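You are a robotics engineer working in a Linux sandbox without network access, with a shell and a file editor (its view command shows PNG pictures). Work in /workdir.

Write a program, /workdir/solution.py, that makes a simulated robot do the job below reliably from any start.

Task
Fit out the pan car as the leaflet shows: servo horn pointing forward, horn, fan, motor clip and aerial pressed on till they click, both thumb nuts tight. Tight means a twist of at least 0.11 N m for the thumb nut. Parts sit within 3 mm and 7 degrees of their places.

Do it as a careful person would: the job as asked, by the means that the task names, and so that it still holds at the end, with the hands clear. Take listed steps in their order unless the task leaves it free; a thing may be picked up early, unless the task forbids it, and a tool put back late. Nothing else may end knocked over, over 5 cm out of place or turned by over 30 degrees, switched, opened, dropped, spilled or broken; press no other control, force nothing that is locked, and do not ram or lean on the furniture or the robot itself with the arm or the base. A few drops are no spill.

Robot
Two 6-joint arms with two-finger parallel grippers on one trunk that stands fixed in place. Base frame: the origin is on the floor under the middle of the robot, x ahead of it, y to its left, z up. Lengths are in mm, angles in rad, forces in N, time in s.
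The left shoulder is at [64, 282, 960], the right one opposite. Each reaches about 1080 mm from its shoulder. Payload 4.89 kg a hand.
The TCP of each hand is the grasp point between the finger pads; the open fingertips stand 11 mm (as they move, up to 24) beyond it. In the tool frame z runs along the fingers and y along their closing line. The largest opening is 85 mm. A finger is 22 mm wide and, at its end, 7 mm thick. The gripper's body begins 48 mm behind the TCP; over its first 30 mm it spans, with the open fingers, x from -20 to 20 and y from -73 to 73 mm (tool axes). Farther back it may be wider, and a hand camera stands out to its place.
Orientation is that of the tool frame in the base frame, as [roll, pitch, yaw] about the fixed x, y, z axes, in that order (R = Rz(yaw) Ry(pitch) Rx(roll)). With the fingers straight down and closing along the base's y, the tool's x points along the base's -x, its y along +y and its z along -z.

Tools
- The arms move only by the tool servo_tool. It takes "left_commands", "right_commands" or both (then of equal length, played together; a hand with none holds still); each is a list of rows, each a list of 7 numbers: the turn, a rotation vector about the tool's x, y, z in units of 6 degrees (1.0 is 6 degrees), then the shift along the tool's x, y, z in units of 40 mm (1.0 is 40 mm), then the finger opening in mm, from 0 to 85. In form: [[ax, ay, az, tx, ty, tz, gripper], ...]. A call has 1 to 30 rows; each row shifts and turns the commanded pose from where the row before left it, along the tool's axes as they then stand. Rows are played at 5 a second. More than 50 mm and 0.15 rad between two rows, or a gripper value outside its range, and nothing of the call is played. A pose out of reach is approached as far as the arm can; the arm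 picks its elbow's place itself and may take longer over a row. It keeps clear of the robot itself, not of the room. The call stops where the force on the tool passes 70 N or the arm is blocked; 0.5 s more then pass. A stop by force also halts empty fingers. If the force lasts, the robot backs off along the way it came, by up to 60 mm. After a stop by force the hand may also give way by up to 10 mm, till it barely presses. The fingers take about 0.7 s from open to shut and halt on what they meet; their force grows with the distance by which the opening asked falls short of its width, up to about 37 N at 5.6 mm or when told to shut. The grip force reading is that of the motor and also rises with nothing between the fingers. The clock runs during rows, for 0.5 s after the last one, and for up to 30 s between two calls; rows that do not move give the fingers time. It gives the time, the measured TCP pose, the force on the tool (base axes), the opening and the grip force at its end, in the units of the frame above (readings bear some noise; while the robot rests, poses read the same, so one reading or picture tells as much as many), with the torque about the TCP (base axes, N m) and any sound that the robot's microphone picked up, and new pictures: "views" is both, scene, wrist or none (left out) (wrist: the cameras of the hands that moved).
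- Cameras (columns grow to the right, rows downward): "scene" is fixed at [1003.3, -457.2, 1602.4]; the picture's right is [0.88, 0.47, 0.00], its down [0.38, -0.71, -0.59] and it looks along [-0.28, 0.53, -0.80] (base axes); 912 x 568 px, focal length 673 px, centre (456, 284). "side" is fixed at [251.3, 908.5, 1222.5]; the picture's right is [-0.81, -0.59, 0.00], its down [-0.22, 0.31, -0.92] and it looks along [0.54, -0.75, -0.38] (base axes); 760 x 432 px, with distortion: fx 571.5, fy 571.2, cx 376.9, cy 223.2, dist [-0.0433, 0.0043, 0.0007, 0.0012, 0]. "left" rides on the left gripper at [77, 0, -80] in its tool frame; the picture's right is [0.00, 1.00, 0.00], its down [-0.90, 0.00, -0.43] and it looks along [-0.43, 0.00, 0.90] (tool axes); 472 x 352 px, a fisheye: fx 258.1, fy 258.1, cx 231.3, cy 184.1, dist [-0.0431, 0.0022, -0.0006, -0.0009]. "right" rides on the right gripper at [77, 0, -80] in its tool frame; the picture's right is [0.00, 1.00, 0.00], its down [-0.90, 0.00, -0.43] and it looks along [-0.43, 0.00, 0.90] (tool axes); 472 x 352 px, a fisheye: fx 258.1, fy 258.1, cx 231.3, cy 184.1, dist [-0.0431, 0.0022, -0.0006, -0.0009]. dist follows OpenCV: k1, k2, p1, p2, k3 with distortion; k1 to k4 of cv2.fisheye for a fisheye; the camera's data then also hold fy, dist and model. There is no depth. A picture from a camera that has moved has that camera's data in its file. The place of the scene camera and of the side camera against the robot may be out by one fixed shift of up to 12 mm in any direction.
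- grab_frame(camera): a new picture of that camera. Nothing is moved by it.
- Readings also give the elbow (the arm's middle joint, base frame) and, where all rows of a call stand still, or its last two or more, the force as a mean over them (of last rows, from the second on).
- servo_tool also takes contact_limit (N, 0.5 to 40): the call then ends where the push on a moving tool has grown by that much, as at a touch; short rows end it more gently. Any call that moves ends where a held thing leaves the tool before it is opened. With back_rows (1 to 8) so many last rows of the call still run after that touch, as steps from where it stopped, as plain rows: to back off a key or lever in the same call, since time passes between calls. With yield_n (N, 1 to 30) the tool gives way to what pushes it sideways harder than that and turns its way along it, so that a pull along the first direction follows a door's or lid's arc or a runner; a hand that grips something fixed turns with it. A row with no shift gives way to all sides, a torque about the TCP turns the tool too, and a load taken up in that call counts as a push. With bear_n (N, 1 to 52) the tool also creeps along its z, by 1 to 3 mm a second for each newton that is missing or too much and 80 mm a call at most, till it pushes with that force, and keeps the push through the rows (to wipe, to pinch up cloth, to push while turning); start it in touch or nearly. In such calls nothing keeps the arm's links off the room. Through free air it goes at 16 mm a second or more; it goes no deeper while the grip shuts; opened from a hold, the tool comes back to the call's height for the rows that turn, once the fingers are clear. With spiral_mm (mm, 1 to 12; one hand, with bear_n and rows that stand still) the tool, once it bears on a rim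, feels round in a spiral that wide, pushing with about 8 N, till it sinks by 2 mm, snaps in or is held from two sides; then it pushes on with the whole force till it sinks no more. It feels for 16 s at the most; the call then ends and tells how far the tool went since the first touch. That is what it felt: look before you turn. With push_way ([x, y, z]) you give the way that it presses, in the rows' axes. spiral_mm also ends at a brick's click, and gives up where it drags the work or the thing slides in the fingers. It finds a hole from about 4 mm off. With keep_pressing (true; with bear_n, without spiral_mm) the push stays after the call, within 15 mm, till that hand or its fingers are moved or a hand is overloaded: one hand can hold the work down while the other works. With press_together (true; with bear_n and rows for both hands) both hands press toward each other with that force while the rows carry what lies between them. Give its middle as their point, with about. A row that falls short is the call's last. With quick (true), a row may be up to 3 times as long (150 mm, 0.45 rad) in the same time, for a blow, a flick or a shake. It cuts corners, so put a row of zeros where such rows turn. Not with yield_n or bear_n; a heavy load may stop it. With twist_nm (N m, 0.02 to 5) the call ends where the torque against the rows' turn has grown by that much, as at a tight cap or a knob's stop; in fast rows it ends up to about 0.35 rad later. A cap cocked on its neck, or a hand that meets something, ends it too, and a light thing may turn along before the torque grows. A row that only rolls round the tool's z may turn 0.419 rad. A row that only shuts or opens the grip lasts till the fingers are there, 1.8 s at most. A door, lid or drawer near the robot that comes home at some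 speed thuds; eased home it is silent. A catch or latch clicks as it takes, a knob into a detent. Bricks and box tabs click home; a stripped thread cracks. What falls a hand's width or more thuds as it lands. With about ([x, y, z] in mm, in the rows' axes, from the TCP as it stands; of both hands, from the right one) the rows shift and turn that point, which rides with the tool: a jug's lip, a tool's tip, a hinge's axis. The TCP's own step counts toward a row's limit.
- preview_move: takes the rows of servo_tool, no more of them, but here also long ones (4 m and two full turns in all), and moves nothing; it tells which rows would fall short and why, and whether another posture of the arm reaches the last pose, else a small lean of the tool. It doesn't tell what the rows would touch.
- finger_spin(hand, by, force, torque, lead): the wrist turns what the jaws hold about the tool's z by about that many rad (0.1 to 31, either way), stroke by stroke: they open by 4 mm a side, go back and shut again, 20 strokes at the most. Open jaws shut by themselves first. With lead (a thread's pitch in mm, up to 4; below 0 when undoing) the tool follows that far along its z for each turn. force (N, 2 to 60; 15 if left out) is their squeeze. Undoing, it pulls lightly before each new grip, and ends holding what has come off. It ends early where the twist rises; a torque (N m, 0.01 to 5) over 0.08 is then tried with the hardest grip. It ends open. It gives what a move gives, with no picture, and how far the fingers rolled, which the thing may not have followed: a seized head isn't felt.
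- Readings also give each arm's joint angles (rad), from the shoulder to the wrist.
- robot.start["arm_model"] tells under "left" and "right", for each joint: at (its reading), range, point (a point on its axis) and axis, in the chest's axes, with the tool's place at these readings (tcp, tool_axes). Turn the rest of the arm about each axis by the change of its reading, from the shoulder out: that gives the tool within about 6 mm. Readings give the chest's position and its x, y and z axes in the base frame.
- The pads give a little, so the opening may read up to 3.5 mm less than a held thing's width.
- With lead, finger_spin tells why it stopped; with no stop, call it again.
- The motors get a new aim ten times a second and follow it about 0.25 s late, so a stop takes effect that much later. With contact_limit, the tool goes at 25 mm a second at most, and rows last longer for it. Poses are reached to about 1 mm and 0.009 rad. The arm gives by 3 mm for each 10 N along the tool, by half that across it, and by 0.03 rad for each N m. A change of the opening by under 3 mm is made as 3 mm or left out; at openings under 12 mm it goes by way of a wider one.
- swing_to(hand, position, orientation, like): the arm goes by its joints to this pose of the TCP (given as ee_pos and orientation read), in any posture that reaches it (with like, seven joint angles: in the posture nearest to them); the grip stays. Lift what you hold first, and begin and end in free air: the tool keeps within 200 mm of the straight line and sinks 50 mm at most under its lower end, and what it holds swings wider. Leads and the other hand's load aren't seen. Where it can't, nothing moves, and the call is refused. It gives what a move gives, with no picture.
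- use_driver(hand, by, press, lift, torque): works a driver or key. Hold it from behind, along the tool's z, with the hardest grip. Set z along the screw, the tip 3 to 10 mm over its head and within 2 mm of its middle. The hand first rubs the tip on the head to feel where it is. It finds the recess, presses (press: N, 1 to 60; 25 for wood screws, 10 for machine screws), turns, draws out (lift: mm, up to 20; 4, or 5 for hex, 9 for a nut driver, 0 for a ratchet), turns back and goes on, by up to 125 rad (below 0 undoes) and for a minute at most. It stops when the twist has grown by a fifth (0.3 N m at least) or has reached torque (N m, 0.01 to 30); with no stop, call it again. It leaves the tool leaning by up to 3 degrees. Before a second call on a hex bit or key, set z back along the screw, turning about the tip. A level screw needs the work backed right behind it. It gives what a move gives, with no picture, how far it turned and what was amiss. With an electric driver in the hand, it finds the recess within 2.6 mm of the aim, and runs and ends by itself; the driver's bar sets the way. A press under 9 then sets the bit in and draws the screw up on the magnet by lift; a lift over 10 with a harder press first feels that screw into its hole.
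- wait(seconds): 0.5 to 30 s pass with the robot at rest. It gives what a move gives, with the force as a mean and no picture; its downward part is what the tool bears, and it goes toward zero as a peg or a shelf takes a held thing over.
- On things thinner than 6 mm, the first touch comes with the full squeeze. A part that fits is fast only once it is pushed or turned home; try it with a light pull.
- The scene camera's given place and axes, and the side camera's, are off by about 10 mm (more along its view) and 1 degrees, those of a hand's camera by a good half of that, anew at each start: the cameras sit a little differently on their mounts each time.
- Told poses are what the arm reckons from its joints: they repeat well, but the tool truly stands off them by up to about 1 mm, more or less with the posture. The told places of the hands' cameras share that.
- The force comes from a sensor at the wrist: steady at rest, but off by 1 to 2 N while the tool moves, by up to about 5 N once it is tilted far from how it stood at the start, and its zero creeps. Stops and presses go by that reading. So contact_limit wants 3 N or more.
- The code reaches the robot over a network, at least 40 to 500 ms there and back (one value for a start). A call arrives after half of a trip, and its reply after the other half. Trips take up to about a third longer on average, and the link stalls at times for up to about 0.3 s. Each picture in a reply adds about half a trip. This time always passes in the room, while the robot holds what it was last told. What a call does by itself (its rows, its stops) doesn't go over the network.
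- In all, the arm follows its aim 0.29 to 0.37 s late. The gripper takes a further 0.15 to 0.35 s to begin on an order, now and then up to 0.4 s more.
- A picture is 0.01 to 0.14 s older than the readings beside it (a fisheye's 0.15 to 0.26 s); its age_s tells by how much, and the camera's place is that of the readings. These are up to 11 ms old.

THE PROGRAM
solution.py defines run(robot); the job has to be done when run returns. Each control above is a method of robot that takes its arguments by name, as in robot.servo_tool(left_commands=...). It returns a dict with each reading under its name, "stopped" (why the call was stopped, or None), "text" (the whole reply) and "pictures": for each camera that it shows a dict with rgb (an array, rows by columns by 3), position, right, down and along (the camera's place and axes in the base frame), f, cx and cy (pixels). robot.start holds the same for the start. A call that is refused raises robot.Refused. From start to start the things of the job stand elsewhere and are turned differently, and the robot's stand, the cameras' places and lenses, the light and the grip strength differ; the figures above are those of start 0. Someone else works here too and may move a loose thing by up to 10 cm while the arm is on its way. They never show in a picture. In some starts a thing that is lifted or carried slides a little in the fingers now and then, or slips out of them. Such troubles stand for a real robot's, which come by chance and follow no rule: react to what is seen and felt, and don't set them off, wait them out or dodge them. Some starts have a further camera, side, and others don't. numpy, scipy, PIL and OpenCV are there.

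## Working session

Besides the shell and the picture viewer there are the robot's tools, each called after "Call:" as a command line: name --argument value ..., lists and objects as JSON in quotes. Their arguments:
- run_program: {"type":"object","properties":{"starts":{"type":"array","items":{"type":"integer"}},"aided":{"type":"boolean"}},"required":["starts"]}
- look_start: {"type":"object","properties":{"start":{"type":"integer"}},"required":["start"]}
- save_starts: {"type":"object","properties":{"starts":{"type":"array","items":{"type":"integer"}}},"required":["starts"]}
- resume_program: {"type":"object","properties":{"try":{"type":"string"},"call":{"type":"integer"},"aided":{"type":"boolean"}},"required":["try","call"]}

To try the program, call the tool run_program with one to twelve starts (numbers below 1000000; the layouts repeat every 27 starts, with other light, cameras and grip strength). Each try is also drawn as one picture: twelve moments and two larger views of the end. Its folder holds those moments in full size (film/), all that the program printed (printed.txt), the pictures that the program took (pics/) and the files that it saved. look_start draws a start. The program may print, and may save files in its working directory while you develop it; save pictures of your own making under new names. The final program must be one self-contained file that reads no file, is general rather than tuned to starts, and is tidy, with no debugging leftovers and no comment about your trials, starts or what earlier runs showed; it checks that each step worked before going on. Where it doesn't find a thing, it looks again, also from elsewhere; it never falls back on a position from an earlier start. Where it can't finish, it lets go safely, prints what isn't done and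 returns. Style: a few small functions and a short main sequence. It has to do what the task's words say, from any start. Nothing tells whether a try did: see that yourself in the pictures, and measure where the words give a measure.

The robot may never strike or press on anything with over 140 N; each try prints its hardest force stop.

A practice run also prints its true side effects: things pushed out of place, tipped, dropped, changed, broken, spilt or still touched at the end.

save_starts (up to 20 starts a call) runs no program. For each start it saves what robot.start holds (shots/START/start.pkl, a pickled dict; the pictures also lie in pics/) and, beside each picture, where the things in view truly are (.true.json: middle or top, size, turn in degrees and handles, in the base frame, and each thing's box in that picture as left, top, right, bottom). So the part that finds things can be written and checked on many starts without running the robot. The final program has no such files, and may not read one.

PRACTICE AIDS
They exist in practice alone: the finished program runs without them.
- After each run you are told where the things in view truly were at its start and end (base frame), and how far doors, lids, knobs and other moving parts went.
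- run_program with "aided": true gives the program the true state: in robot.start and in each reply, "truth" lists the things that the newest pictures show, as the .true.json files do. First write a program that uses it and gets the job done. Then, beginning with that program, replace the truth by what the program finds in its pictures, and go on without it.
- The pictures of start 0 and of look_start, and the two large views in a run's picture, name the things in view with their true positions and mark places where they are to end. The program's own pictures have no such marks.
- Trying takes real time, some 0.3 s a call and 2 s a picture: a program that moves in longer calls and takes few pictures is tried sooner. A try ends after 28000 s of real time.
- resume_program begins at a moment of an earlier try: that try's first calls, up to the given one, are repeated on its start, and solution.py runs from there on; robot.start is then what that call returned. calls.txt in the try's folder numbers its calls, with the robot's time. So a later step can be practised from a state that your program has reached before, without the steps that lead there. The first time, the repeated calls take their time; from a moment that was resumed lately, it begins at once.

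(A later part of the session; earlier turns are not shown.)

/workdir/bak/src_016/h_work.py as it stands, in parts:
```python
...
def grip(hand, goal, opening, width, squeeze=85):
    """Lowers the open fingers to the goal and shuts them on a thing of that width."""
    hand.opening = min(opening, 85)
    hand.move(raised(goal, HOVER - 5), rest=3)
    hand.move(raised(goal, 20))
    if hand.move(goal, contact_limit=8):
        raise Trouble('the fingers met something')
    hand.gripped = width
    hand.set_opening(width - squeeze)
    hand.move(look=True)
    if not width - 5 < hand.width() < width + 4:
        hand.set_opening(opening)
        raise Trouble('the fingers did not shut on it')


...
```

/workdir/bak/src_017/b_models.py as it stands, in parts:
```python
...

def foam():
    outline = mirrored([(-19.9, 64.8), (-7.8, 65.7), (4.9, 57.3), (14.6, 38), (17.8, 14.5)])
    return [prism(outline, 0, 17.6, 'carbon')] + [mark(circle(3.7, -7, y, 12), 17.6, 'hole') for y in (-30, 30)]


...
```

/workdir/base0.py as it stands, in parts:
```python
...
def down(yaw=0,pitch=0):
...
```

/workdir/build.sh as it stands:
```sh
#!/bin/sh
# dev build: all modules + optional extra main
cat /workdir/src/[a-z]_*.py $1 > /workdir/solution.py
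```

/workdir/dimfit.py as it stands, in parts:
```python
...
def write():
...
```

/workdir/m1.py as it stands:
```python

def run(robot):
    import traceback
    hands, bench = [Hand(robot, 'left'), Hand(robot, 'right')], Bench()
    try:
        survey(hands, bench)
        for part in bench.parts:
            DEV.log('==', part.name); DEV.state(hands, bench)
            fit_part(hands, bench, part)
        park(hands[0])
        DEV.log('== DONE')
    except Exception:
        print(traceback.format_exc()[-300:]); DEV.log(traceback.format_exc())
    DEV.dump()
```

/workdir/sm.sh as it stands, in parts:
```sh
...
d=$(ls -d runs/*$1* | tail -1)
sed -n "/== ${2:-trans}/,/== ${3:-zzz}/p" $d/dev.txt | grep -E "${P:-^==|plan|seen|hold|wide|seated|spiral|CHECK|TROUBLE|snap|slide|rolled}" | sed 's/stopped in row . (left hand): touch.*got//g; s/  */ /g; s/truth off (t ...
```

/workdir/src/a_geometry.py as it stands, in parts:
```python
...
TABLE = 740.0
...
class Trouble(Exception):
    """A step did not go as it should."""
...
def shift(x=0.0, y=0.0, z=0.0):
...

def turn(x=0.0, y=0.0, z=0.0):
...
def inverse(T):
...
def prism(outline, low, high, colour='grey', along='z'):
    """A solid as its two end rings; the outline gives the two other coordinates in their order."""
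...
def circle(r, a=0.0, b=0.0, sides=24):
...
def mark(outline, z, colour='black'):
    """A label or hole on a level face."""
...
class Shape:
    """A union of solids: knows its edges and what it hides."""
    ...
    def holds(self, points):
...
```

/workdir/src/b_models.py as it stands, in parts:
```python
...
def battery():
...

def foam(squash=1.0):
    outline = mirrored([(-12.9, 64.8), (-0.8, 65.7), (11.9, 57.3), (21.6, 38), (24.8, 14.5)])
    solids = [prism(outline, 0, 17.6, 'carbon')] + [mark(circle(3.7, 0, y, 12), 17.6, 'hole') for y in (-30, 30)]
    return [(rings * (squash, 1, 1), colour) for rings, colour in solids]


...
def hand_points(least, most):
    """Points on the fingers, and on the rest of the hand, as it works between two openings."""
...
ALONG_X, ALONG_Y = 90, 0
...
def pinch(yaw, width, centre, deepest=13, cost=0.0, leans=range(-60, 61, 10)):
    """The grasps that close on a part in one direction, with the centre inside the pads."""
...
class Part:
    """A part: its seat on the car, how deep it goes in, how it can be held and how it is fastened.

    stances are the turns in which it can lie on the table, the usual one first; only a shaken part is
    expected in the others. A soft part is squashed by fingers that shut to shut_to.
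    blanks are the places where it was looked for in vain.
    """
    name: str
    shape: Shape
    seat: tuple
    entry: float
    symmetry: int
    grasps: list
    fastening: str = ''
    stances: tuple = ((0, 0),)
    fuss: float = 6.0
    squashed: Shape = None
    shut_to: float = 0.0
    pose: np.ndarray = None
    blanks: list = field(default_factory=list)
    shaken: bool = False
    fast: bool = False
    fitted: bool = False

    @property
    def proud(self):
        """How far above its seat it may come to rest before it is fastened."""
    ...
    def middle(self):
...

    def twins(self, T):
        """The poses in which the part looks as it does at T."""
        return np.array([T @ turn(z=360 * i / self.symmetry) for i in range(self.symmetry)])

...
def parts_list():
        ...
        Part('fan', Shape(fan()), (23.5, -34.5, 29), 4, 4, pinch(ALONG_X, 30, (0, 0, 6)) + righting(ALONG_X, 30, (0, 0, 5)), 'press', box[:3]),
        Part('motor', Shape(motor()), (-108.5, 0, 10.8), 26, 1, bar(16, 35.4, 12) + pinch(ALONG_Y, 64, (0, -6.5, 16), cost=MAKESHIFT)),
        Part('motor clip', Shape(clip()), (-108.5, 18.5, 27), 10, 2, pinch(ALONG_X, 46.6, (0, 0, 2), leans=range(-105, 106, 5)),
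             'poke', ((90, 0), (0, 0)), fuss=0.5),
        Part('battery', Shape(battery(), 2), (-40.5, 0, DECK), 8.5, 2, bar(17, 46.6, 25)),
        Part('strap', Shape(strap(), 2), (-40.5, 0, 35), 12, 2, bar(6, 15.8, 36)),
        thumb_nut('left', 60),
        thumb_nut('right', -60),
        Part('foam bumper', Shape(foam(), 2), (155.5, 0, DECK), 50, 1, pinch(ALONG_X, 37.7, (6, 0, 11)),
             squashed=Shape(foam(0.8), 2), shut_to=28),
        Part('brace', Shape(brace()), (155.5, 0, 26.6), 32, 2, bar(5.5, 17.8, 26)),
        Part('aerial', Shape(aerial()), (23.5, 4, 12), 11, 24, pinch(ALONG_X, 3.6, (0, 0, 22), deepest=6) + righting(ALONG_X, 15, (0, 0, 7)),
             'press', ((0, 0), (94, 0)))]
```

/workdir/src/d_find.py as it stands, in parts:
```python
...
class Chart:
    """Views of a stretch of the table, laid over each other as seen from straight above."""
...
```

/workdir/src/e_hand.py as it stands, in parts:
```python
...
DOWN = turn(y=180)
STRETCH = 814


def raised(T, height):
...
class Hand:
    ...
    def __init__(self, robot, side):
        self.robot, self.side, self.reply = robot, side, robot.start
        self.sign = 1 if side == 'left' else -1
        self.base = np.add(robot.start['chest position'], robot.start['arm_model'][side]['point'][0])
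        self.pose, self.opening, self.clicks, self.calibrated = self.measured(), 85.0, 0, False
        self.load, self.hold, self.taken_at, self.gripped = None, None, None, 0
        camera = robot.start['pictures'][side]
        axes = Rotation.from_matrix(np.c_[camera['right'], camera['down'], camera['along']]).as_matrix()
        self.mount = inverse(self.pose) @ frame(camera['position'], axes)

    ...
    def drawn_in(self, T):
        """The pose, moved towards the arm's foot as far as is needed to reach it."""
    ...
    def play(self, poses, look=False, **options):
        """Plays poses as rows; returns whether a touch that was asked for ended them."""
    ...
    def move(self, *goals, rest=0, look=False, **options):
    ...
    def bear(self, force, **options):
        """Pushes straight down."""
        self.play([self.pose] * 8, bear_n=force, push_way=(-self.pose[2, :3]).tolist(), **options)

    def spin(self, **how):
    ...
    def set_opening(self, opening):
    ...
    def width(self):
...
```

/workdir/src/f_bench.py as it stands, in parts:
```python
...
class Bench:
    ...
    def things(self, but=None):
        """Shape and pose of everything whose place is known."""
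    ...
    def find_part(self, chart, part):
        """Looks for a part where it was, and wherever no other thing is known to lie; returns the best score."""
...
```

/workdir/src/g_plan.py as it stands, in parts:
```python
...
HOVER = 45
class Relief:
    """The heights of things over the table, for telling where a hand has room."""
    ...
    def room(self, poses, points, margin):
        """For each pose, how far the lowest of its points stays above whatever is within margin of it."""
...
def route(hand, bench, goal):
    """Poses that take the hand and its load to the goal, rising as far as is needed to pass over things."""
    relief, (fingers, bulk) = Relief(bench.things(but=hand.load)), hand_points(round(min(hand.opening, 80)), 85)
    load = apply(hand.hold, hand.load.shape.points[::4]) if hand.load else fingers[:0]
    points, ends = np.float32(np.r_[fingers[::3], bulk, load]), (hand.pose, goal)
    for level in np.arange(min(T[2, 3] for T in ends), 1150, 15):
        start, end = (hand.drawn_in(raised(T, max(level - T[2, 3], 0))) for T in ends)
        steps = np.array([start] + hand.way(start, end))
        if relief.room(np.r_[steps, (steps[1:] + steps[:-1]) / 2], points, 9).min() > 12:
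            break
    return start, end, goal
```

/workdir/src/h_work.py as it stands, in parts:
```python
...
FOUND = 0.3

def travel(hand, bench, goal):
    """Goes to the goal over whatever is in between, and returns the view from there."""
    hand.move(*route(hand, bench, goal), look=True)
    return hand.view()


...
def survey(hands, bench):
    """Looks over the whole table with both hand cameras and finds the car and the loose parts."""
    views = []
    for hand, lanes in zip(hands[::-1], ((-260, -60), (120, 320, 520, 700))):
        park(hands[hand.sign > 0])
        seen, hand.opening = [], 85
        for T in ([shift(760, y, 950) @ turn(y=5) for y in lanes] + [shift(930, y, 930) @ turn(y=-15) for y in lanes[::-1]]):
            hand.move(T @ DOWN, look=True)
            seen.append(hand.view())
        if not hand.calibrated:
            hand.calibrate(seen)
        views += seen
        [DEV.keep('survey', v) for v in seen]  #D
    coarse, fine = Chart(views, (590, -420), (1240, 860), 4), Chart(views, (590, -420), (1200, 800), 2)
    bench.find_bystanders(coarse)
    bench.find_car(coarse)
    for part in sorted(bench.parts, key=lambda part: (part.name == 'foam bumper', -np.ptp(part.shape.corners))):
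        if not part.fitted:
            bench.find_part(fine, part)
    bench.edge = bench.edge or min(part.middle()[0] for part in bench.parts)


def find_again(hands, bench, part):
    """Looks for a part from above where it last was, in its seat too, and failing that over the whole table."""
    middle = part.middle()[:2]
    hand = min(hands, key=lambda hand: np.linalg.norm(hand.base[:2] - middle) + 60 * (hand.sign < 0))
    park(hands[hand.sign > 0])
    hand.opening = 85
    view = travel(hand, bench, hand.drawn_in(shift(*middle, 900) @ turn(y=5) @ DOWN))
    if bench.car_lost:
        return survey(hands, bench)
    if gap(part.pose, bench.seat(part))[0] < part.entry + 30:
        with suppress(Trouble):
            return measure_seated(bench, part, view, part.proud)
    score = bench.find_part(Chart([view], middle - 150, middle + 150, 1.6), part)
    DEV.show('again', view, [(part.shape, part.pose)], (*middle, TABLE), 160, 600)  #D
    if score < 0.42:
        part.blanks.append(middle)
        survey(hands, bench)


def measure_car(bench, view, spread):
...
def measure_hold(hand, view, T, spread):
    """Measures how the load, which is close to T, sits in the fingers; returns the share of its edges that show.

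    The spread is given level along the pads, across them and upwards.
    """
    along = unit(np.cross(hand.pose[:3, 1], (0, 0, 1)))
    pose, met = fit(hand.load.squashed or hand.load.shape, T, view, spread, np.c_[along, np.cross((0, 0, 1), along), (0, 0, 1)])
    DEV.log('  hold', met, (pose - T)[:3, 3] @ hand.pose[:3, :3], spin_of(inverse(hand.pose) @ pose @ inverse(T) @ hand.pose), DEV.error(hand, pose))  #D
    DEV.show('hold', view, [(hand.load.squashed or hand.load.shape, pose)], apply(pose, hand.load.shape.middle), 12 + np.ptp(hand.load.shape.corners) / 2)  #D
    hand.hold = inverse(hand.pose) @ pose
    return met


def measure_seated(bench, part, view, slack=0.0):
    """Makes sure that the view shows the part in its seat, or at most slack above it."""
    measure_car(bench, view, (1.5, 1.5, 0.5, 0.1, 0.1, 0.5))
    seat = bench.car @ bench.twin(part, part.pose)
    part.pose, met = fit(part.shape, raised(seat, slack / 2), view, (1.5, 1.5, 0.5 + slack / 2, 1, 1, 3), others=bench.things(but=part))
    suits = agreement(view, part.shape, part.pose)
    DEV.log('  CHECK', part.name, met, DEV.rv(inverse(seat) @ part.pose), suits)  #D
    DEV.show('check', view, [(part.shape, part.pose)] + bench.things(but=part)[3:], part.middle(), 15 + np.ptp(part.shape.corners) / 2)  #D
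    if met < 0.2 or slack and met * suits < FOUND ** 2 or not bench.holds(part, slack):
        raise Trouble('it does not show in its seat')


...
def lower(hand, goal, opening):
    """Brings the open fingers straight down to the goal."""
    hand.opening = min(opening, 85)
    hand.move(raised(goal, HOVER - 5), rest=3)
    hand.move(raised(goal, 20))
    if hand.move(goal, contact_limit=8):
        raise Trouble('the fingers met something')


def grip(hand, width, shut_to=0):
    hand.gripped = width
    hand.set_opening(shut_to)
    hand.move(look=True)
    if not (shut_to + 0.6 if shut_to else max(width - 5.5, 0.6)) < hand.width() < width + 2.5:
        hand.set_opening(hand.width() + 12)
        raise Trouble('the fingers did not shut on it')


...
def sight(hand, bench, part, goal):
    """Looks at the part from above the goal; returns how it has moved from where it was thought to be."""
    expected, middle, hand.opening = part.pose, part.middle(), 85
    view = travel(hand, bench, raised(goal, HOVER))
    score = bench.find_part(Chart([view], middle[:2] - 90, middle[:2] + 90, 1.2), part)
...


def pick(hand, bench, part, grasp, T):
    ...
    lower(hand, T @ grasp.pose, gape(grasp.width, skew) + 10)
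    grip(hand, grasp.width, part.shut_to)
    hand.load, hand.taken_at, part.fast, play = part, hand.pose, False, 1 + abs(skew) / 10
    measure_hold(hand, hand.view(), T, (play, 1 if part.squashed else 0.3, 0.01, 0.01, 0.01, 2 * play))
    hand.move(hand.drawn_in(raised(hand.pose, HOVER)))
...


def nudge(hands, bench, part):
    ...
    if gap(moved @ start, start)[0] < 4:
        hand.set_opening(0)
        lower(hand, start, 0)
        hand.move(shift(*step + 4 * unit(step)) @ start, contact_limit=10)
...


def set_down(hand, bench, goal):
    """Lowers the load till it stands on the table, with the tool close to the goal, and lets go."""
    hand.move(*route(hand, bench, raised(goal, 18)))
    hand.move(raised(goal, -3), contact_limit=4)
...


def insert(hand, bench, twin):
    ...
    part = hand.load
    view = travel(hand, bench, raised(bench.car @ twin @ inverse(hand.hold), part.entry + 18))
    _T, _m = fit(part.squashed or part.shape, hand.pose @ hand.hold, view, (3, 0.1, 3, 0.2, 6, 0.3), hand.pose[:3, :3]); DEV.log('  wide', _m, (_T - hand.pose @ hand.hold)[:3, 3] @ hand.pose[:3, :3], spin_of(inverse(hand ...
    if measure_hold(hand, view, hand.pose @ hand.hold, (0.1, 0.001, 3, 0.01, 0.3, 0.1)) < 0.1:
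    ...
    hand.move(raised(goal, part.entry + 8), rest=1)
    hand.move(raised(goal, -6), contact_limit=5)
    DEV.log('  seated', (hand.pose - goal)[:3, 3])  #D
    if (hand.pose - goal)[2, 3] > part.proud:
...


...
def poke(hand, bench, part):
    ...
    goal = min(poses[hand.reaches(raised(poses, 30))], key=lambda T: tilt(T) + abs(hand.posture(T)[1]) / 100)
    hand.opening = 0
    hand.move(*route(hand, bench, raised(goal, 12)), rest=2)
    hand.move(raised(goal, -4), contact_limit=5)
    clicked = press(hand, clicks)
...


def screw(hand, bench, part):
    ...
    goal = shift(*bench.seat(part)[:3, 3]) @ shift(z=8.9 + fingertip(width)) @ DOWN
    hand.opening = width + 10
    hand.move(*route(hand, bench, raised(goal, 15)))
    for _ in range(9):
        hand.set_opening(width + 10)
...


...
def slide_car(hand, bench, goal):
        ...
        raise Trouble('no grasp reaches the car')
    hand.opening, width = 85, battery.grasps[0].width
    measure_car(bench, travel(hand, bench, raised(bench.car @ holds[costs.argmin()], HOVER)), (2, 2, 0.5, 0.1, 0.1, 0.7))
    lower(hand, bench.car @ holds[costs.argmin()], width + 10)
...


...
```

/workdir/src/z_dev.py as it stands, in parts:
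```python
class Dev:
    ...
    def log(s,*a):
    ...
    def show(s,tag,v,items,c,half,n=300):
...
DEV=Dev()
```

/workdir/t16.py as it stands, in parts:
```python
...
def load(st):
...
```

```bash
cd /workdir && python3 - <<'EOF'
import re
def sub(f,a,b,n=1):
    s=open('src/'+f).read(); assert s.count(a)>=1,(f,a); s=s.replace(a,b) if n==0 else s.replace(a,b,n); open('src/'+f,'w').write(s)
# bear
sub('e_hand.py','''        """Pushes straight down."""
        self.play([self.pose] * 8, bear_n=force, push_way=(-self.pose[2, :3]).tolist(), **options)
''','''        """Pushes straight down; the commanded pose then lies deeper by what the arm gave, and is brought back."""
        self.play([self.pose] * 8, bear_n=force, push_way=(-self.pose[2, :3]).tolist(), **options)
        rest, self.pose = self.pose, raised(self.pose, GIVE * force * self.pose[2, 2])
        self.play([rest])
''')
sub('e_hand.py','STRETCH = 814\n','STRETCH = 814\nGIVE = 0.5\n')
sub('e_hand.py','self.load, self.hold, self.taken_at, self.gripped = None, None, None, 0','self.load, self.held_shape, self.hold, self.taken_at, self.gripped = None, None, None, None, 0')
# foam
sub('b_models.py','''def foam(squash=1.0):''','def foam():')
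sub('b_models.py','''    solids = [prism(outline, 0, 17.6, 'carbon')] + [mark(circle(3.7, 0, y, 12), 17.6, 'hole') for y in (-30, 30)]
    return [(rings * (squash, 1, 1), colour) for rings, colour in solids]
''','''    return [prism(outline, 0, 17.6, 'carbon')] + [mark(circle(3.7, 0, y, 12), 17.6, 'hole') for y in (-30, 30)]
''')
sub('b_models.py','''expected in the others. A soft part is squashed by fingers that shut to shut_to.
    blanks are the places where it was looked for in vain.''','''expected in the others. blanks are the places where it was looked for in vain.''')
sub('b_models.py','''    squashed: Shape = None
    shut_to: float = 0.0
''','''    soft: bool = False
''')
sub('b_models.py','''pinch(ALONG_X, 37.7, (6, 0, 11)),
             squashed=Shape(foam(0.8), 2), shut_to=28),''','''pinch(ALONG_X, 37.7, (6, 0, 11)), soft=True),''')
sub('b_models.py','''    def twins(self, T):''','''    def squashed(self, width):
        """Its shape between fingers that are width apart."""
        centre, scale = self.grasps[0].centre, (width / self.grasps[0].width, 1, 1)
        return Shape([((rings - centre) * scale + centre, colour) for rings, colour in self.shape.solids], 2)

    def twins(self, T):''')
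sub('h_work.py','hand.load.squashed or hand.load.shape','hand.held_shape',0)
sub('h_work.py','part.squashed or part.shape','hand.held_shape',0)
sub('h_work.py','''def grip(hand, width, shut_to=0):
    hand.gripped = width
    hand.set_opening(shut_to)
    hand.move(look=True)
    if not (shut_to + 0.6 if shut_to else max(width - 5.5, 0.6)) < hand.width() < width + 2.5:''','''def grip(hand, width, soft=False):
    hand.gripped = width
    hand.set_opening(0)
    hand.move(look=True)
    if not max(width - (28 if soft else 5.5), 0.6) < hand.width() < width + 2.5:''')
sub('h_work.py','''    grip(hand, grasp.width, part.shut_to)
    hand.load, hand.taken_at, part.fast, play = part, hand.pose, False, 1 + abs(skew) / 10
    measure_hold(hand, hand.view(), T, (play, 1 if part.squashed else 0.3, 0.01, 0.01, 0.01, 2 * play))''','''    grip(hand, grasp.width, part.soft)
    hand.load, hand.taken_at, part.fast, play = part, hand.pose, False, 1 + abs(skew) / 10
    hand.held_shape = part.squashed(hand.width()) if part.soft else part.shape
    measure_hold(hand, hand.view(), T, (play, 0.3, 0.01, 0.01, 0.01, 2 * play))''')
# travel / look_from
sub('h_work.py','''def travel(hand, bench, goal):
    """Goes to the goal over whatever is in between, and returns the view from there."""
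    hand.move(*route(hand, bench, goal), look=True)
    return hand.view()
''','''def travel(hand, bench, goal, opening=None, look=False):
    """Goes to the goal over whatever is in between; the fingers change their opening once they are clear."""
    start, end = route(hand, bench, goal)
    if opening not in (None, hand.opening):
        hand.move(start)
        hand.opening = opening
    hand.move(start, end, goal, look=look)


def look_from(hand, bench, goal):
    """The view from the goal, or from as far above it as the wide open fingers need."""
    relief, points = Relief(bench.things()), np.concatenate(hand_points(0, 85))
    while relief.room(hand.drawn_in(goal)[None], points, 9)[0] < 4:
        goal = raised(goal, 5)
    travel(hand, bench, hand.drawn_in(goal), 85, look=True)
    return hand.view()
''')
sub('h_work.py','''    hand.opening = 85
    view = travel(hand, bench, hand.drawn_in(shift(*middle, 900) @ turn(y=5) @ DOWN))''','''    view = look_from(hand, bench, shift(*middle, 900) @ turn(y=5) @ DOWN)''')
sub('h_work.py','''    score = bench.find_part(Chart([view], middle - 150, middle + 150, 1.6), part)
    DEV.show('again', view, [(part.shape, part.pose)], (*middle, TABLE), 160, 600)  #D
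    if score < 0.42:
        part.blanks.append(middle)
        survey(hands, bench)
''','''    chart = Chart([view], middle - 150, middle + 150, 1.6)
    neighbours = [other for other in bench.parts if not other.fitted and 0 < np.linalg.norm(other.middle()[:2] - middle) < 90]
    score = bench.find_part(chart, part)
    DEV.show('again', view, [(part.shape, part.pose)], (*middle, TABLE), 160, 600)  #D
    if score < 0.42:
        part.blanks.append(middle)
    if score < 0.42 or any(bench.find_part(chart, other) < FOUND for other in neighbours):
        survey(hands, bench)
''')
sub('h_work.py','''        if not part.fitted:
            bench.find_part(fine, part)
''','''        if not part.fitted and bench.find_part(fine, part) < FOUND and not part.shaken:
            part.shaken = True
            bench.find_part(fine, part)
''')
sub('h_work.py','''    hand.opening = min(opening, 85)
    hand.move(raised(goal, HOVER - 5), rest=3)
    hand.move(raised(goal, 20))
''','''    hand.set_opening(opening)
    hand.move(raised(goal, HOVER - 5), raised(goal, 20))
''')
sub('h_work.py','''    expected, middle, hand.opening = part.pose, part.middle(), 85
    view = travel(hand, bench, raised(goal, HOVER))''','''    expected, middle = part.pose, part.middle()
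    view = look_from(hand, bench, raised(goal, HOVER))''')
sub('h_work.py','''        hand.set_opening(0)
        lower(hand, start, 0)''','''        lower(hand, start, 0)''')
sub('h_work.py','''    hand.move(*route(hand, bench, raised(goal, 18)))''','''    travel(hand, bench, raised(goal, 18))''')
sub('h_work.py','''    view = travel(hand, bench, raised(bench.car @ twin @ inverse(hand.hold), part.entry + 18))
''','''    travel(hand, bench, raised(bench.car @ twin @ inverse(hand.hold), part.entry + 18), look=True)
    view = hand.view()
''')
sub('h_work.py','''    hand.move(raised(goal, -6), contact_limit=5)
    DEV.log('  seated\'''','''    if not hand.move(raised(goal, -9), contact_limit=5):
        raise Trouble('nothing bears it')
    DEV.log('  seated\'''')
sub('h_work.py','''    hand.opening = 0
    hand.move(*route(hand, bench, raised(goal, 12)), rest=2)
''','''    travel(hand, bench, raised(goal, 12), 0)
    hand.set_opening(0)
''')
sub('h_work.py','''    hand.opening = width + 10
    hand.move(*route(hand, bench, raised(goal, 15)))
''','''    travel(hand, bench, raised(goal, 15), width + 10)
''')
sub('h_work.py','''    hand.opening = 85
    hand.move(hand.drawn_in(raised(hand.pose, 35)), look=True)
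    measure_seated(bench, part, hand.view())
''','''    measure_seated(bench, part, look_from(hand, bench, raised(hand.pose, 35)))
''')
sub('h_work.py','''    hand.opening, width = 85, battery.grasps[0].width
    measure_car(bench, travel(hand, bench, raised(bench.car @ holds[costs.argmin()], HOVER)), (2, 2, 0.5, 0.1, 0.1, 0.7))''','''    width = battery.grasps[0].width
    measure_car(bench, look_from(hand, bench, raised(bench.car @ holds[costs.argmin()], HOVER)), (2, 2, 0.5, 0.1, 0.1, 0.7))''')
sub('h_work.py','''    hand.opening = 85
    hand.move(look=True, rest=4)
    for spread in ((4, 4, 0.1, 0.1, 0.1, 2), (1.5, 1.5, 0.5, 0.1, 0.1, 0.7)):
        measure_car(bench, hand.view(), spread)''','''    view = look_from(hand, bench, hand.pose)
    for spread in ((4, 4, 0.1, 0.1, 0.1, 2), (1.5, 1.5, 0.5, 0.1, 0.1, 0.7)):
        measure_car(bench, view, spread)''')
sub('g_plan.py','''    """Poses that take the hand and its load to the goal, rising as far as is needed to pass over things."""
    relief, (fingers, bulk) = Relief(bench.things(but=hand.load)), hand_points(round(min(hand.opening, 80)), 85)''','''    """The poses over the hand and over the goal between which it passes, with its load, above all things."""
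    relief, (fingers, bulk) = Relief(bench.things(but=hand.load)), hand_points(0, 85)''')
sub('g_plan.py','    return start, end, goal','    return start, end')
EOF
grep -n "route\|travel(" src/h_work.py; python3 stats.py seated 021 018
```

```text
7:def travel(hand, bench, goal, opening=None, look=False):
9:    start, end = route(hand, bench, goal)
21:    travel(hand, bench, hand.drawn_in(goal), 85, look=True)
192:    travel(hand, bench, raised(goal, 18))
201:    travel(hand, bench, raised(bench.car @ twin @ inverse(hand.hold), part.entry + 18), look=True)
234:    travel(hand, bench, raised(goal, 12), 0)
246:    travel(hand, bench, raised(goal, 15), width + 10)
-- seated
transponde 11 [-0.74 -0.7  -0.15  0.92  1.02]
servo      11 [0.1  0.13 0.28 0.75 0.82]
horn       11 [-6.   -0.42  0.9   1.42  1.74]
speed cont 8 [-0.72 -0.36  0.26  0.9   0.93]
receiver   8 [-0.41 -0.23 -0.04  0.39  0.9 ]
fan        8 [0.94 1.01 1.19 2.53 4.34]
motor      8 [-0.48 -0.09  0.79  1.38  1.58]
motor clip 8 [0.91 0.97 1.75 2.94 3.51]
battery    8 [-0.01  0.12  0.49  2.08  5.25]
strap      8 [-1.05 -0.93 -0.43  3.08 10.61]
thumb nut  16 [3.33 3.75 4.24 5.01 5.28]
foam bumpe 8 [-1.42 -1.1  45.86 46.61 47.3 ]
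brace      6 [-0.09 -0.04  0.32  1.05  1.23]
aerial     6 [0.63 0.92 1.42 1.83 1.93]
```

```bash
cd /workdir && python3 - <<'EOF'
def sub(f,a,b,n=1):
    s=open('src/'+f).read(); assert s.count(a)>=1,(f,a); s=s.replace(a,b) if n==0 else s.replace(a,b,n); open('src/'+f,'w').write(s)
sub('h_work.py','''< hand.width() < width + 2.5:
        hand.set_opening(hand.width() + 12)
''','''< hand.width() < width + 2.5:
''')
sub('h_work.py','''    with suppress(Trouble):
        hand.move(hand.drawn_in(raised(hand.pose, max(TABLE + 110''','''    with suppress(Trouble):
        if not hand.load and hand.width() > hand.opening + 1:
            hand.set_opening(max(hand.width(), hand.gripped) + 8)
        hand.move(hand.drawn_in(raised(hand.pose, max(TABLE + 110''')
sub('h_work.py','if met < 0.2 or slack and met * suits < FOUND ** 2 or not bench.holds(part, slack):','if met < 0.23 or not bench.holds(part, slack):')
EOF
./build.sh m1.py && python3 -c "import ast;ast.parse(open('solution.py').read())" && python3 -m pyflakes solution.py 2>/dev/null | head; cp -r src bak/src_022
```

```text
(no output)
```

Call:
run_program --starts '[11,12,17,8,13,14]' --aided true

```text
start 11: the program ran to its end; ended at 810 s after 281 calls; force stops 0; side effects: none; picture: runs/022_start11/film.png
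truly, at the start (base frame, mm): pan car chassis middle [853.0, 269.0, 769.0], turned -94.0 degrees; steering servo middle [738.0, 608.0, 761.0], turned -116.0 degrees; radio receiver middle [692.0, 381.0, 748.0], turned 163.0 degrees; speed controller middle [690.0, 82.0, 752.0], turned -9.0 degrees; lap transponder middle [682.0, 251.0, 747.0], turned -79.0 degrees; short race battery middle [896.0, 9.0, 752.0], turned -36.0 degrees; battery strap middle [995.0, 225.0, 745.0], turned -4.0 degrees; foam bumper middle [897.0, 513.0, 749.0], turned -86.0 degrees; bumper brace middle [666.0, 480.0, 744.0], turned 172.0 degrees; brushless motor middle [840.0, -231.0, 758.0], turned 61.0 degrees; servo horn middle [849.0, 590.0, 745.0], turned -150.0 degrees; cooling fan middle [807.0, -71.0, 745.0], turned 6.0 degrees; motor clip middle [767.0, -145.0, 747.0], turned 126.0 degrees; aerial mast middle [684.0, 556.0, 782.0], turned -79.0 degrees; thumb nut middle [662.0, -56.0, 746.0], turned 174.0 degrees; thumb nut middle [681.0, 152.0, 746.0], turned 139.0 degrees
truly, at the end (base frame, mm): pan car chassis middle [852.0, 266.0, 769.0], turned -94.0 degrees; steering servo middle [847.0, 338.0, 770.0], turned -94.0 degrees; radio receiver middle [815.0, 292.0, 757.0], turned 85.0 degrees; speed controller middle [888.0, 287.0, 761.0], turned 86.0 degrees; lap transponder middle [860.0, 380.0, 767.0], turned -94.0 degrees; short race battery middle [896.0, 9.0, 752.0], turned -36.0 degrees; battery strap middle [995.0, 225.0, 745.0], turned -4.0 degrees; foam bumper middle [897.0, 513.0, 749.0], turned -86.0 degrees; bumper brace middle [666.0, 480.0, 744.0], turned 172.0 degrees; brushless motor middle [850.0, 157.0, 769.0], turned -94.0 degrees; servo horn middle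 [858.0, 346.0, 792.0], turned -97.0 degrees; cooling fan middle [888.0, 287.0, 774.0], turned -5.0 degrees; motor clip middle [790.0, 172.0, 751.0], turned 112.0 degrees; aerial mast middle [684.0, 556.0, 782.0], turned -79.0 degrees; thumb nut middle [662.0, -56.0, 746.0], turned 174.0 degrees; thumb nut middle [681.0, 152.0, 746.0], turned 139.0 degrees
motor: it slipped from the fingers
motor clip: it does not click
motor clip: no grasp reaches it
motor clip: no grasp reaches it
motor clip: no grasp reaches it
motor clip: no grasp reaches it
motor clip: no grasp reaches it
motor clip: no grasp reaches it
hands, bench, part)
  File "solution.py", line 1263, in nudge
    hand, start, step = plan_nudge(hands, bench, part)
                        ~~~~~~~~~~^^^^^^^^^^^^^^^^^^^^
  File "solution.py", line 1056, in plan_nudge
    raise Trouble('no grasp reaches it')
<run_path>.Trouble: no grasp reaches it

start 12: the program ran to its end; ended at 1099 s after 321 calls; force stops 0; side effects: none; picture: runs/022_start12/film.png
truly, at the start (base frame, mm): pan car chassis middle [843.0, 227.0, 769.0], turned -91.0 degrees; steering servo middle [791.0, 464.0, 761.0], turned -94.0 degrees; radio receiver middle [645.0, 403.0, 748.0], turned -1.0 degrees; speed controller middle [1001.0, 382.0, 752.0], turned -103.0 degrees; lap transponder middle [1021.0, 437.0, 747.0], turned -21.0 degrees; short race battery middle [686.0, -142.0, 752.0], turned 30.0 degrees; battery strap middle [852.0, -167.0, 745.0], turned 119.0 degrees; foam bumper middle [910.0, 446.0, 749.0], turned -94.0 degrees; bumper brace middle [841.0, 546.0, 744.0], turned 81.0 degrees; brushless motor middle [862.0, -70.0, 758.0], turned 125.0 degrees; servo horn middle [732.0, 527.0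, 745.0], turned 55.0 degrees; cooling fan middle [997.0, 277.0, 745.0], turned 64.0 degrees; motor clip middle [651.0, 60.0, 747.0], turned 74.0 degrees; aerial mast middle [642.0, 474.0, 782.0], turned -79.0 degrees; thumb nut middle [657.0, 143.0, 746.0], turned 158.0 degrees; thumb nut middle [705.0, -50.0, 746.0], turned -123.0 degrees
truly, at the end (base frame, mm): pan car chassis middle [842.0, 223.0, 769.0], turned -90.0 degrees; steering servo middle [833.0, 295.0, 770.0], turned -90.0 degrees; radio receiver middle [804.0, 247.0, 757.0], turned -90.0 degrees; speed controller middle [877.0, 246.0, 761.0], turned -90.0 degrees; lap transponder middle [843.0, 337.0, 767.0], turned 90.0 degrees; short race battery middle [842.0, 182.0, 762.0], turned 90.0 degrees; battery strap middle [842.0, 182.0, 779.0], turned 90.0 degrees; foam bumper middle [843.0, 384.0, 758.0], turned -91.0 degrees; bumper brace middle [843.0, 379.0, 771.0], turned 90.0 degrees; brushless motor middle [848.0, 114.0, 769.0], turned 90.0 degrees; servo horn middle [843.0, 303.0, 792.0], turned -91.0 degrees; cooling fan middle [877.0, 246.0, 774.0], turned 90.0 degrees; motor clip middle [823.0, 115.0, 780.0], turned 89.0 degrees; aerial mast middle [838.0, 246.0, 794.0], turned -99.0 degrees; thumb nut middle [902.0, 182.0, 784.0], turned 173.0 degrees; thumb nut middle [782.0, 183.0, 784.0], turned -97.0 degrees

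start 17: the program ran to its end; ended at 644 s after 178 calls; force stops 0; side effects: none; picture: runs/022_start17/film.png
truly, at the start (base frame, mm): pan car chassis middle [895.0, 316.0, 769.0], turned -90.0 degrees; steering servo middle [923.0, 643.0, 761.0], turned -160.0 degrees; radio receiver middle [735.0, 370.0, 748.0], turned 147.0 degrees; speed controller middle [737.0, 271.0, 752.0], turned -169.0 degrees; lap transponder middle [762.0, 565.0, 747.0], turned 56.0 degrees; short race battery middle [966.0, 75.0, 752.0], turned -88.0 degrees; battery strap middle [881.0, -31.0, 745.0], turned 82.0 degrees; foam bumper middle [948.0, 563.0, 749.0], turned -94.0 degrees; bumper brace middle [887.0, 738.0, 744.0], turned 81.0 degrees; brushless motor middle [718.0, 126.0, 758.0], turned 71.0 degrees; servo horn middle [750.0, 476.0, 745.0], turned -88.0 degrees; cooling fan middle [1041.0, 326.0, 745.0], turned -103.0 degrees; motor clip middle [857.0, -141.0, 747.0], turned -175.0 degrees; aerial mast middle [708.0, 468.0, 782.0], turned -65.0 degrees; thumb nut middle [776.0, 43.0, 746.0], turned 72.0 degrees; thumb nut middle [706.0, 29.0, 746.0], turned 58.0 degrees
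truly, at the end (base frame, mm): pan car chassis middle [895.0, 316.0, 769.0], turned -90.0 degrees; steering servo middle [885.0, 388.0, 770.0], turned -90.0 degrees; radio receiver middle [735.0, 370.0, 748.0], turned 147.0 degrees; speed controller middle [737.0, 271.0, 752.0], turned -169.0 degrees; lap transponder middle [895.0, 430.0, 767.0], turned 90.0 degrees; short race battery middle [966.0, 75.0, 752.0], turned -88.0 degrees; battery strap middle [881.0, -31.0, 745.0], turned 82.0 degrees; foam bumper middle [948.0, 563.0, 749.0], turned -94.0 degrees; bumper brace middle [887.0, 738.0, 744.0], turned 81.0 degrees; brushless motor middle [718.0, 126.0, 758.0], turned 71.0 degrees; servo horn middle [893.0, 396.0, 792.0], turned -78.0 degrees; cooling fan middle [1041.0, 326.0, 745.0], turned -103.0 degrees; motor clip middle [857.0, -141.0, 747.0], turned -175.0 degrees; aerial mast middle [708.0, 468.0, 782.0], turned -65.0 degrees; thumb nut middle [776.0, 43.0, 746.0], turned 72.0 degrees; thumb nut middle [706.0, 29.0, 746.0], turned 58.0 degrees
horn: it does not show in its seat
horn: it is not where it was
horn: no grasp reaches it
horn: no grasp reaches it
horn: no grasp reaches it
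horn: no grasp reaches it
horn: no grasp reaches it
horn: no grasp reaches it
hands, bench, part)
  File "solution.py", line 1263, in nudge
    hand, start, step = plan_nudge(hands, bench, part)
                        ~~~~~~~~~~^^^^^^^^^^^^^^^^^^^^
  File "solution.py", line 1056, in plan_nudge
    raise Trouble('no grasp reaches it')
<run_path>.Trouble: no grasp reaches it

start 8: the program ran to its end; ended at 1066 s after 361 calls; force stops 0; side effects: none; picture: runs/022_start8/film.png
truly, at the start (base frame, mm): pan car chassis middle [893.0, 211.0, 769.0], turned -93.0 degrees; steering servo middle [739.0, 356.0, 761.0], turned 17.0 degrees; radio receiver middle [679.0, 406.0, 748.0], turned -178.0 degrees; speed controller middle [722.0, 120.0, 752.0], turned 26.0 degrees; lap transponder middle [872.0, 608.0, 747.0], turned 46.0 degrees; short race battery middle [945.0, -25.0, 752.0], turned -94.0 degrees; battery strap middle [844.0, -216.0, 745.0], turned 55.0 degrees; foam bumper middle [874.0, 440.0, 749.0], turned -106.0 degrees; bumper brace middle [697.0, 613.0, 744.0], turned -115.0 degrees; brushless motor middle [701.0, -42.0, 758.0], turned -35.0 degrees; servo horn middle [709.0, 531.0, 745.0], turned 121.0 degrees; cooling fan middle [642.0, 68.0, 745.0], turned 102.0 degrees; motor clip middle [664.0, 304.0, 747.0], turned 99.0 degrees; aerial mast middle [746.0, 544.0, 782.0], turned -90.0 degrees; thumb nut middle [892.0, -142.0, 746.0], turned 122.0 degrees; thumb nut middle [946.0, -101.0, 746.0], turned -27.0 degrees
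truly, at the end (base frame, mm): pan car chassis middle [889.0, 208.0, 769.0], turned -92.0 degrees; steering servo middle [883.0, 279.0, 770.0], turned -93.0 degrees; radio receiver middle [853.0, 233.0, 757.0], turned 88.0 degrees; speed controller middle [925.0, 230.0, 761.0], turned 88.0 degrees; lap transponder middle [894.0, 322.0, 767.0], turned 88.0 degrees; short race battery middle [888.0, 167.0, 762.0], turned -92.0 degrees; battery strap middle [887.0, 167.0, 779.0], turned 87.0 degrees; foam bumper middle [896.0, 369.0, 758.0], turned -93.0 degrees; bumper brace middle [896.0, 363.0, 771.0], turned -93.0 degrees; brushless motor middle [891.0, 99.0, 769.0], turned -92.0 degrees; servo horn middle [893.0, 287.0, 792.0], turned -91.0 degrees; cooling fan middle [925.0, 230.0, 774.0], turned 87.0 degrees; motor clip middle [867.0, 100.0, 780.0], turned 88.0 degrees; aerial mast middle [886.0, 231.0, 794.0], turned -105.0 degrees; thumb nut middle [948.0, 165.0, 784.0], turned 147.0 degrees; thumb nut middle [828.0, 170.0, 784.0], turned -5.0 degrees
foam bumper: it slipped from the fingers

start 13: the program ran to its end; ended at 1078 s after 345 calls; force stops 0; side effects: none; picture: runs/022_start13/film.png
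truly, at the start (base frame, mm): pan car chassis middle [876.0, 264.0, 769.0], turned -95.0 degrees; steering servo middle [805.0, 494.0, 761.0], turned 40.0 degrees; radio receiver middle [739.0, 498.0, 748.0], turned -160.0 degrees; speed controller middle [688.0, -18.0, 752.0], turned -94.0 degrees; lap transponder middle [660.0, 256.0, 747.0], turned 106.0 degrees; short race battery middle [1007.0, -9.0, 752.0], turned 88.0 degrees; battery strap middle [837.0, -167.0, 745.0], turned 69.0 degrees; foam bumper middle [914.0, 520.0, 749.0], turned 130.0 degrees; bumper brace middle [700.0, 671.0, 744.0], turned -46.0 degrees; brushless motor middle [1059.0, -88.0, 758.0], turned -147.0 degrees; servo horn middle [655.0, 309.0, 745.0], turned -83.0 degrees; cooling fan middle [690.0, -135.0, 745.0], turned -49.0 degrees; motor clip middle [890.0, -93.0, 747.0], turned -82.0 degrees; aerial mast middle [762.0, 553.0, 782.0], turned -70.0 degrees; thumb nut middle [839.0, -29.0, 746.0], turned -112.0 degrees; thumb nut middle [677.0, 123.0, 746.0], turned -80.0 degrees
truly, at the end (base frame, mm): pan car chassis middle [874.0, 260.0, 769.0], turned -95.0 degrees; steering servo middle [869.0, 332.0, 770.0], turned -95.0 degrees; radio receiver middle [838.0, 287.0, 757.0], turned -95.0 degrees; speed controller middle [910.0, 281.0, 761.0], turned -95.0 degrees; lap transponder middle [883.0, 374.0, 767.0], turned 85.0 degrees; short race battery middle [871.0, 220.0, 762.0], turned 85.0 degrees; battery strap middle [871.0, 220.0, 779.0], turned 85.0 degrees; foam bumper middle [887.0, 421.0, 758.0], turned -95.0 degrees; bumper brace middle [886.0, 415.0, 771.0], turned -95.0 degrees; brushless motor middle [871.0, 152.0, 769.0], turned -95.0 degrees; servo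 horn middle [880.0, 340.0, 792.0], turned -95.0 degrees; cooling fan middle [910.0, 281.0, 774.0], turned -5.0 degrees; motor clip middle [846.0, 154.0, 780.0], turned 86.0 degrees; aerial mast middle [872.0, 284.0, 794.0], turned -82.0 degrees; thumb nut middle [810.0, 225.0, 784.0], turned -116.0 degrees; thumb nut middle [930.0, 215.0, 784.0], turned -85.0 degrees
battery: stopped in row 1 (left hand): the held thing left the tool; the commanded pose is now the measured one
aerial: it slipped from the fingers

start 14: the program ran to its end; ended at 1053 s after 325 calls; force stops 0; side effects: none; picture: runs/022_start14/film.png
truly, at the start (base frame, mm): pan car chassis middle [845.0, 266.0, 769.0], turned -90.0 degrees; steering servo middle [877.0, 633.0, 761.0], turned -171.0 degrees; radio receiver middle [649.0, 591.0, 748.0], turned 33.0 degrees; speed controller middle [975.0, 249.0, 752.0], turned 94.0 degrees; lap transponder middle [666.0, 364.0, 747.0], turned 59.0 degrees; short race battery middle [1039.0, -43.0, 752.0], turned 137.0 degrees; battery strap middle [814.0, -214.0, 745.0], turned 108.0 degrees; foam bumper middle [861.0, 522.0, 749.0], turned -57.0 degrees; bumper brace middle [800.0, 658.0, 744.0], turned 134.0 degrees; brushless motor middle [873.0, 16.0, 758.0], turned -103.0 degrees; servo horn middle [1033.0, 524.0, 745.0], turned -17.0 degrees; cooling fan middle [656.0, 306.0, 745.0], turned -147.0 degrees; motor clip middle [773.0, -66.0, 747.0], turned 97.0 degrees; aerial mast middle [696.0, 506.0, 782.0], turned -71.0 degrees; thumb nut middle [692.0, 223.0, 746.0], turned -56.0 degrees; thumb nut middle [734.0, -15.0, 746.0], turned -84.0 degrees
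truly, at the end (base frame, mm): pan car chassis middle [845.0, 260.0, 769.0], turned -90.0 degrees; steering servo middle [835.0, 331.0, 770.0], turned -90.0 degrees; radio receiver middle [807.0, 283.0, 757.0], turned 90.0 degrees; speed controller middle [880.0, 283.0, 761.0], turned 90.0 degrees; lap transponder middle [845.0, 374.0, 767.0], turned 90.0 degrees; short race battery middle [846.0, 219.0, 762.0], turned 90.0 degrees; battery strap middle [845.0, 218.0, 779.0], turned 90.0 degrees; foam bumper middle [845.0, 421.0, 758.0], turned -90.0 degrees; bumper brace middle [845.0, 415.0, 771.0], turned 90.0 degrees; brushless motor middle [851.0, 151.0, 769.0], turned -90.0 degrees; servo horn middle [845.0, 340.0, 792.0], turned -90.0 degrees; cooling fan middle [880.0, 283.0, 774.0], turned 179.0 degrees; motor clip middle [827.0, 151.0, 780.0], turned 88.0 degrees; aerial mast middle [841.0, 283.0, 794.0], turned -83.0 degrees; thumb nut middle [785.0, 219.0, 784.0], turned -62.0 degrees; thumb nut middle [905.0, 219.0, 784.0], turned -71.0 degrees
```

```bash
cd /workdir; sed -n '/== motor clip/,$p' runs/022_start11/dev.txt | grep -v "^ find [^m]" | sed 's/stopped in row . (left hand): touch.*got//; s/  */ /g' | cut -c1-200 | awk '/TROUBLE/{n++} n<2' | tail -42; grep -n "motor: \|TROUBLE motor it" -B8 -A6 runs/022_start11/dev.txt | sed 's/  */ /g' | cut -c1-170 | head -20
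```

```text
 #175 t421.4 l 28 at [811.6 163.7 811.1] err [ 0.3 -0. -0.5] F [-1.2 0.6 -0.5] w 46.4 
 wide 0.45 [-0.04 -0.01 0.03] [0.03 0.88 0.05]
 hold 0.44 [-0.02 0. -0.06] [0. 0.06 0.01] truth off (tool) [ 1. -0.7 -0.3]
 car 0.31 [-0.01 -0.25 0.85 0.14 0.02 -0.21]
 #176 t423.3 l 3 at [811.6 163.7 802.3] err [ 0.3 -0.1 -0.2] F [-1. -0.2 -0.6] w 46.4 
 #177 t425.1 l 2 {'contact_limit': 5} at [811.8 164.3 786.3] err [ 0.5 0.5 10.8] F [-0.4 0.2 0.4] w 46.4 STOP 
 seated [0. 0. 1.75]
 #178 t426.9 l 3 at [811. 163.3 786.2] err [-0.3 -0.5 -0.1] F [-1.8 -2.8 -0.4] w 51.1 
 #179 t428.0 l 2 at [811.6 163.8 798.5] err [ 0.3 -0. 0.2] F [-0.4 -0.3 -1.3] w 50.7 
 #180 t429.4 l 3 at [811.4 163.8 843.1] err [ 0.1 -0. -0.2] F [-1.3 0.1 -0.9] w 50.7 
 #181 t431.8 l 8 at [826.8 162.7 828.9] err [-0.2 -0. -0.3] F [ 0.2 0.8 -0.3] w 0.0 
 #182 t433.2 l 3 at [826.9 162.7 829.2] err [-0.1 -0. 0. ] F [ 0.2 0.8 -0.6] w 0.0 
 #183 t434.7 l 2 {'contact_limit': 5} at [826.7 162.8 812.8] err [-0.3 0.1 -0.4] F [ 0. 0.1 -0.8] w 0.0 
 #184 t437.1 l 8 {'bear_n': 18} at [826.7 162.6 810.5] err [-0.3 -0.1 -2.7] F [-6.4 1.6 18.3] w 0.0 
 #185 t438.0 l 1 at [826.8 162.6 810.7] err [-0.2 -0.1 0.2] F [-0.8 0.2 2.1] w 0.0 
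 #186 t440.4 l 8 {'bear_n': 32} at [826.7 162.6 810.4] err [-0.3 -0.1 -0.1] F [-10.4 2.8 31.7] w 0.0 
 #187 t441.4 l 1 at [827.3 162.9 810.8] err [0.3 0.2 0.4] F [-0.8 -0.3 2.4] w 0.0 
 #188 t443.8 l 8 {'bear_n': 50} at [827.3 162.9 810.5] err [0.3 0.2 0.1] F [-15.6 4.1 50.5] w 0.0 
 #189 t444.8 l 1 at [827.4 162.9 810.8] err [0.4 0.2 0.3] F [-1. 0.3 2.8] w 0.0 
 #190 t446.0 l 2 at [827.5 163. 827.4] err [ 0.5 0.3 -1.8] F [ 0.4 0. -0.7] w 0.0 
 TROUBLE motor clip it does not click
 #191 t447.2 l 2 at [827.2 163.1 848.2] err [ 0.2 0.4 -1.8] F [ 0.2 0.6 -0.7] w 0.0 
 #192 t449.0 l 5 at [826.8 163.5 898.4] err [-0.1 0.8 -1.6] F [-0.1 -0.7 -1.7] w 85.1 
 car 0.33 [-3.25 1.7 0.69 0. -0.21 0.14]
 CHECK motor clip 0.23 [ 0.05 4.77 8.55 -0.57 0.01 -0.37] 0.02
 find motor clip [0.39 0.35 0.22] [-0. -0. 0.] [799.97 177.35 746.8 78.7 -51.95 -51.95]
 #193 t454.2 l 15 at [560.1 520.2 999.1] err [ 0.1 0.2 -0.9] F [ 0.4 0.3 -0.4] w 85.1 
 #194 t457.4 r 12 at [ 759.6 -259.8 950.5] err [-0.4 0.2 0.5] F [-0.4 0.1 -0.2] w 85.1 
 #195 t460.1 r 9 at [759.6 -59.8 950.8] err [-0.4 0.2 0.8] F [-0.7 0. -0.4] w 85.1 
 #196 t462.6 r 8 at [930. -59.8 930.2] err [0. 0.2 0.2] F [ 0. 0. -0.5] w 85.1 
 #197 t465.2 r 9 at [ 930.3 -260.1 930.6] err [ 0.3 -0.1 0.6] F [ 0. 0. -0.5] w 85.1 
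 #198 t468.8 r 13 at [ 560.1 -519.9 999.6] err [ 0.1 0.1 -0.4] F [-0.1 0.6 -0.7] w 85.1 
 #199 t472.6 l 15 at [759.8 120.1 948.6] err [-0.2 0.1 -1.4] F [-0.1 0.4 -1.3] w 85.1 
 #200 t475.3 l 9 at [760.2 320.1 949.9] err [ 0.2 0.1 -0.1] F [ 0.4 -0.1 -0.5] w 85.1 
 #201 t478.0 l 9 at [760.4 520.6 949.6] err [ 0.4 0.6 -0.4] F [ 0.1 0.4 -0.8] w 85.1 
 #202 t480.5 l 8 at [760.3 699.5 949.6] err [ 0.3 -0.5 -0.4] F [ 0.1 1.1 -1.4] w 85.1 
 #203 t483.0 l 8 at [930.5 699.4 929.3] err [ 0.5 -0.6 -0.7] F [-0.5 0.4 -0.4] w 85.1 
 #204 t485.4 l 8 at [930.4 520. 929.9] err [ 0.4 0. -0.1] F [-0.5 1.1 -0.9] w 85.1 
 #205 t488.1 l 9 at [929. 319.8 930.3] err [-1. -0.2 0.3] F [-0.4 0.7 -0.6] w 85.1 
 #206 t490.8 l 9 at [929.9 119.3 930.9] err [-0.1 -0.7 0.9] F [-0.4 0.6 -0.4] w 85.1 
 car 0.35 [852.13 266.82 740. 0. 0. 86.06]
 find motor clip [0.53 0.53] [-0. -0.] [799.21 178.74 746.8 78.8 -51.73 -51.73]
205- seen 0.51 [ 1.46 -0.25 -0. 0. -0. -1.03] truth off (tool) [-0.9 0.6 -0.4]
206- #120 t290.5 r 3 at [ 844.9 -232.2 811.7] err [-0.3 0.6 0.4] F [-0.2 0.8 0.6] w 45.2 
207- #121 t291.9 r 3 at [ 844.5 -233.2 786.1] err [-0. 1.1 0. ] F [ 0. 0.4 -0.1] w 45.2 
208- #122 t293.5 r 2 {'contact_limit': 8} at [ 844.4 -233.3 766.4] err [-0.1 1. 0.3] F [-0.4 0.2 -0.2] w 45.2 
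209- #123 t295.3 r 3 at [ 844.3 -233.3 766.5] err [-0.2 1. 0.4] F [-0.2 0.5 -0.4] w 35.5 
210- #124 t296.5 r 2 at [ 844.4 -233.3 766.5] err [-0.1 1. 0.4] F [-0.2 0.2 -0.2] w 35.5 
211- hold 0.28 [-0.05 0.13 0. ] [-0. -0. -0.12] truth off (tool) [-0.9 0.5 -0.4]
212- #125 t298.1 r 3 at [ 844.5 -233. 811.9] err [0. 0.9 0.6] F [0.5 0.3 0.2] w 0.0 STOP stopped in row 3 (right hand): the held thing left the tool; the commanded pose i
213: TROUBLE motor it slipped from the fingers
214- #126 t299.5 r 3 at [ 844.4 -233.1 849.7] err [-0.1 0.8 -0.3] F [ 0.3 0.5 -0.7] w 0.0 
215- #127 t300.7 r 2 at [ 844.5 -233. 864.7] err [ 0. 0.9 -0.3] F [-0.1 0.3 -0.2] w 0.0 
216- #128 t303.1 r 8 at [ 839. -230.2 899.9] err [ 0. 0.8 -0.1] F [-0.3 0.8 0.3] w 85.1 
217- find motor [0.51] [1.] [78.] [ 850.41 -235.5 739.9 0. -0. -120.87]
218- plan motor 1.39 right tilts 0.0 0.0 grasp [-0. -0. 26.19] to [740.59 -46.77 739.9 ]
219- #129 t309.0 r 10 at [ 850.4 -235.5 811. ] err [-0. -0. -0.1] F [-0.1 0.4 -0.3] w 85.1 
```

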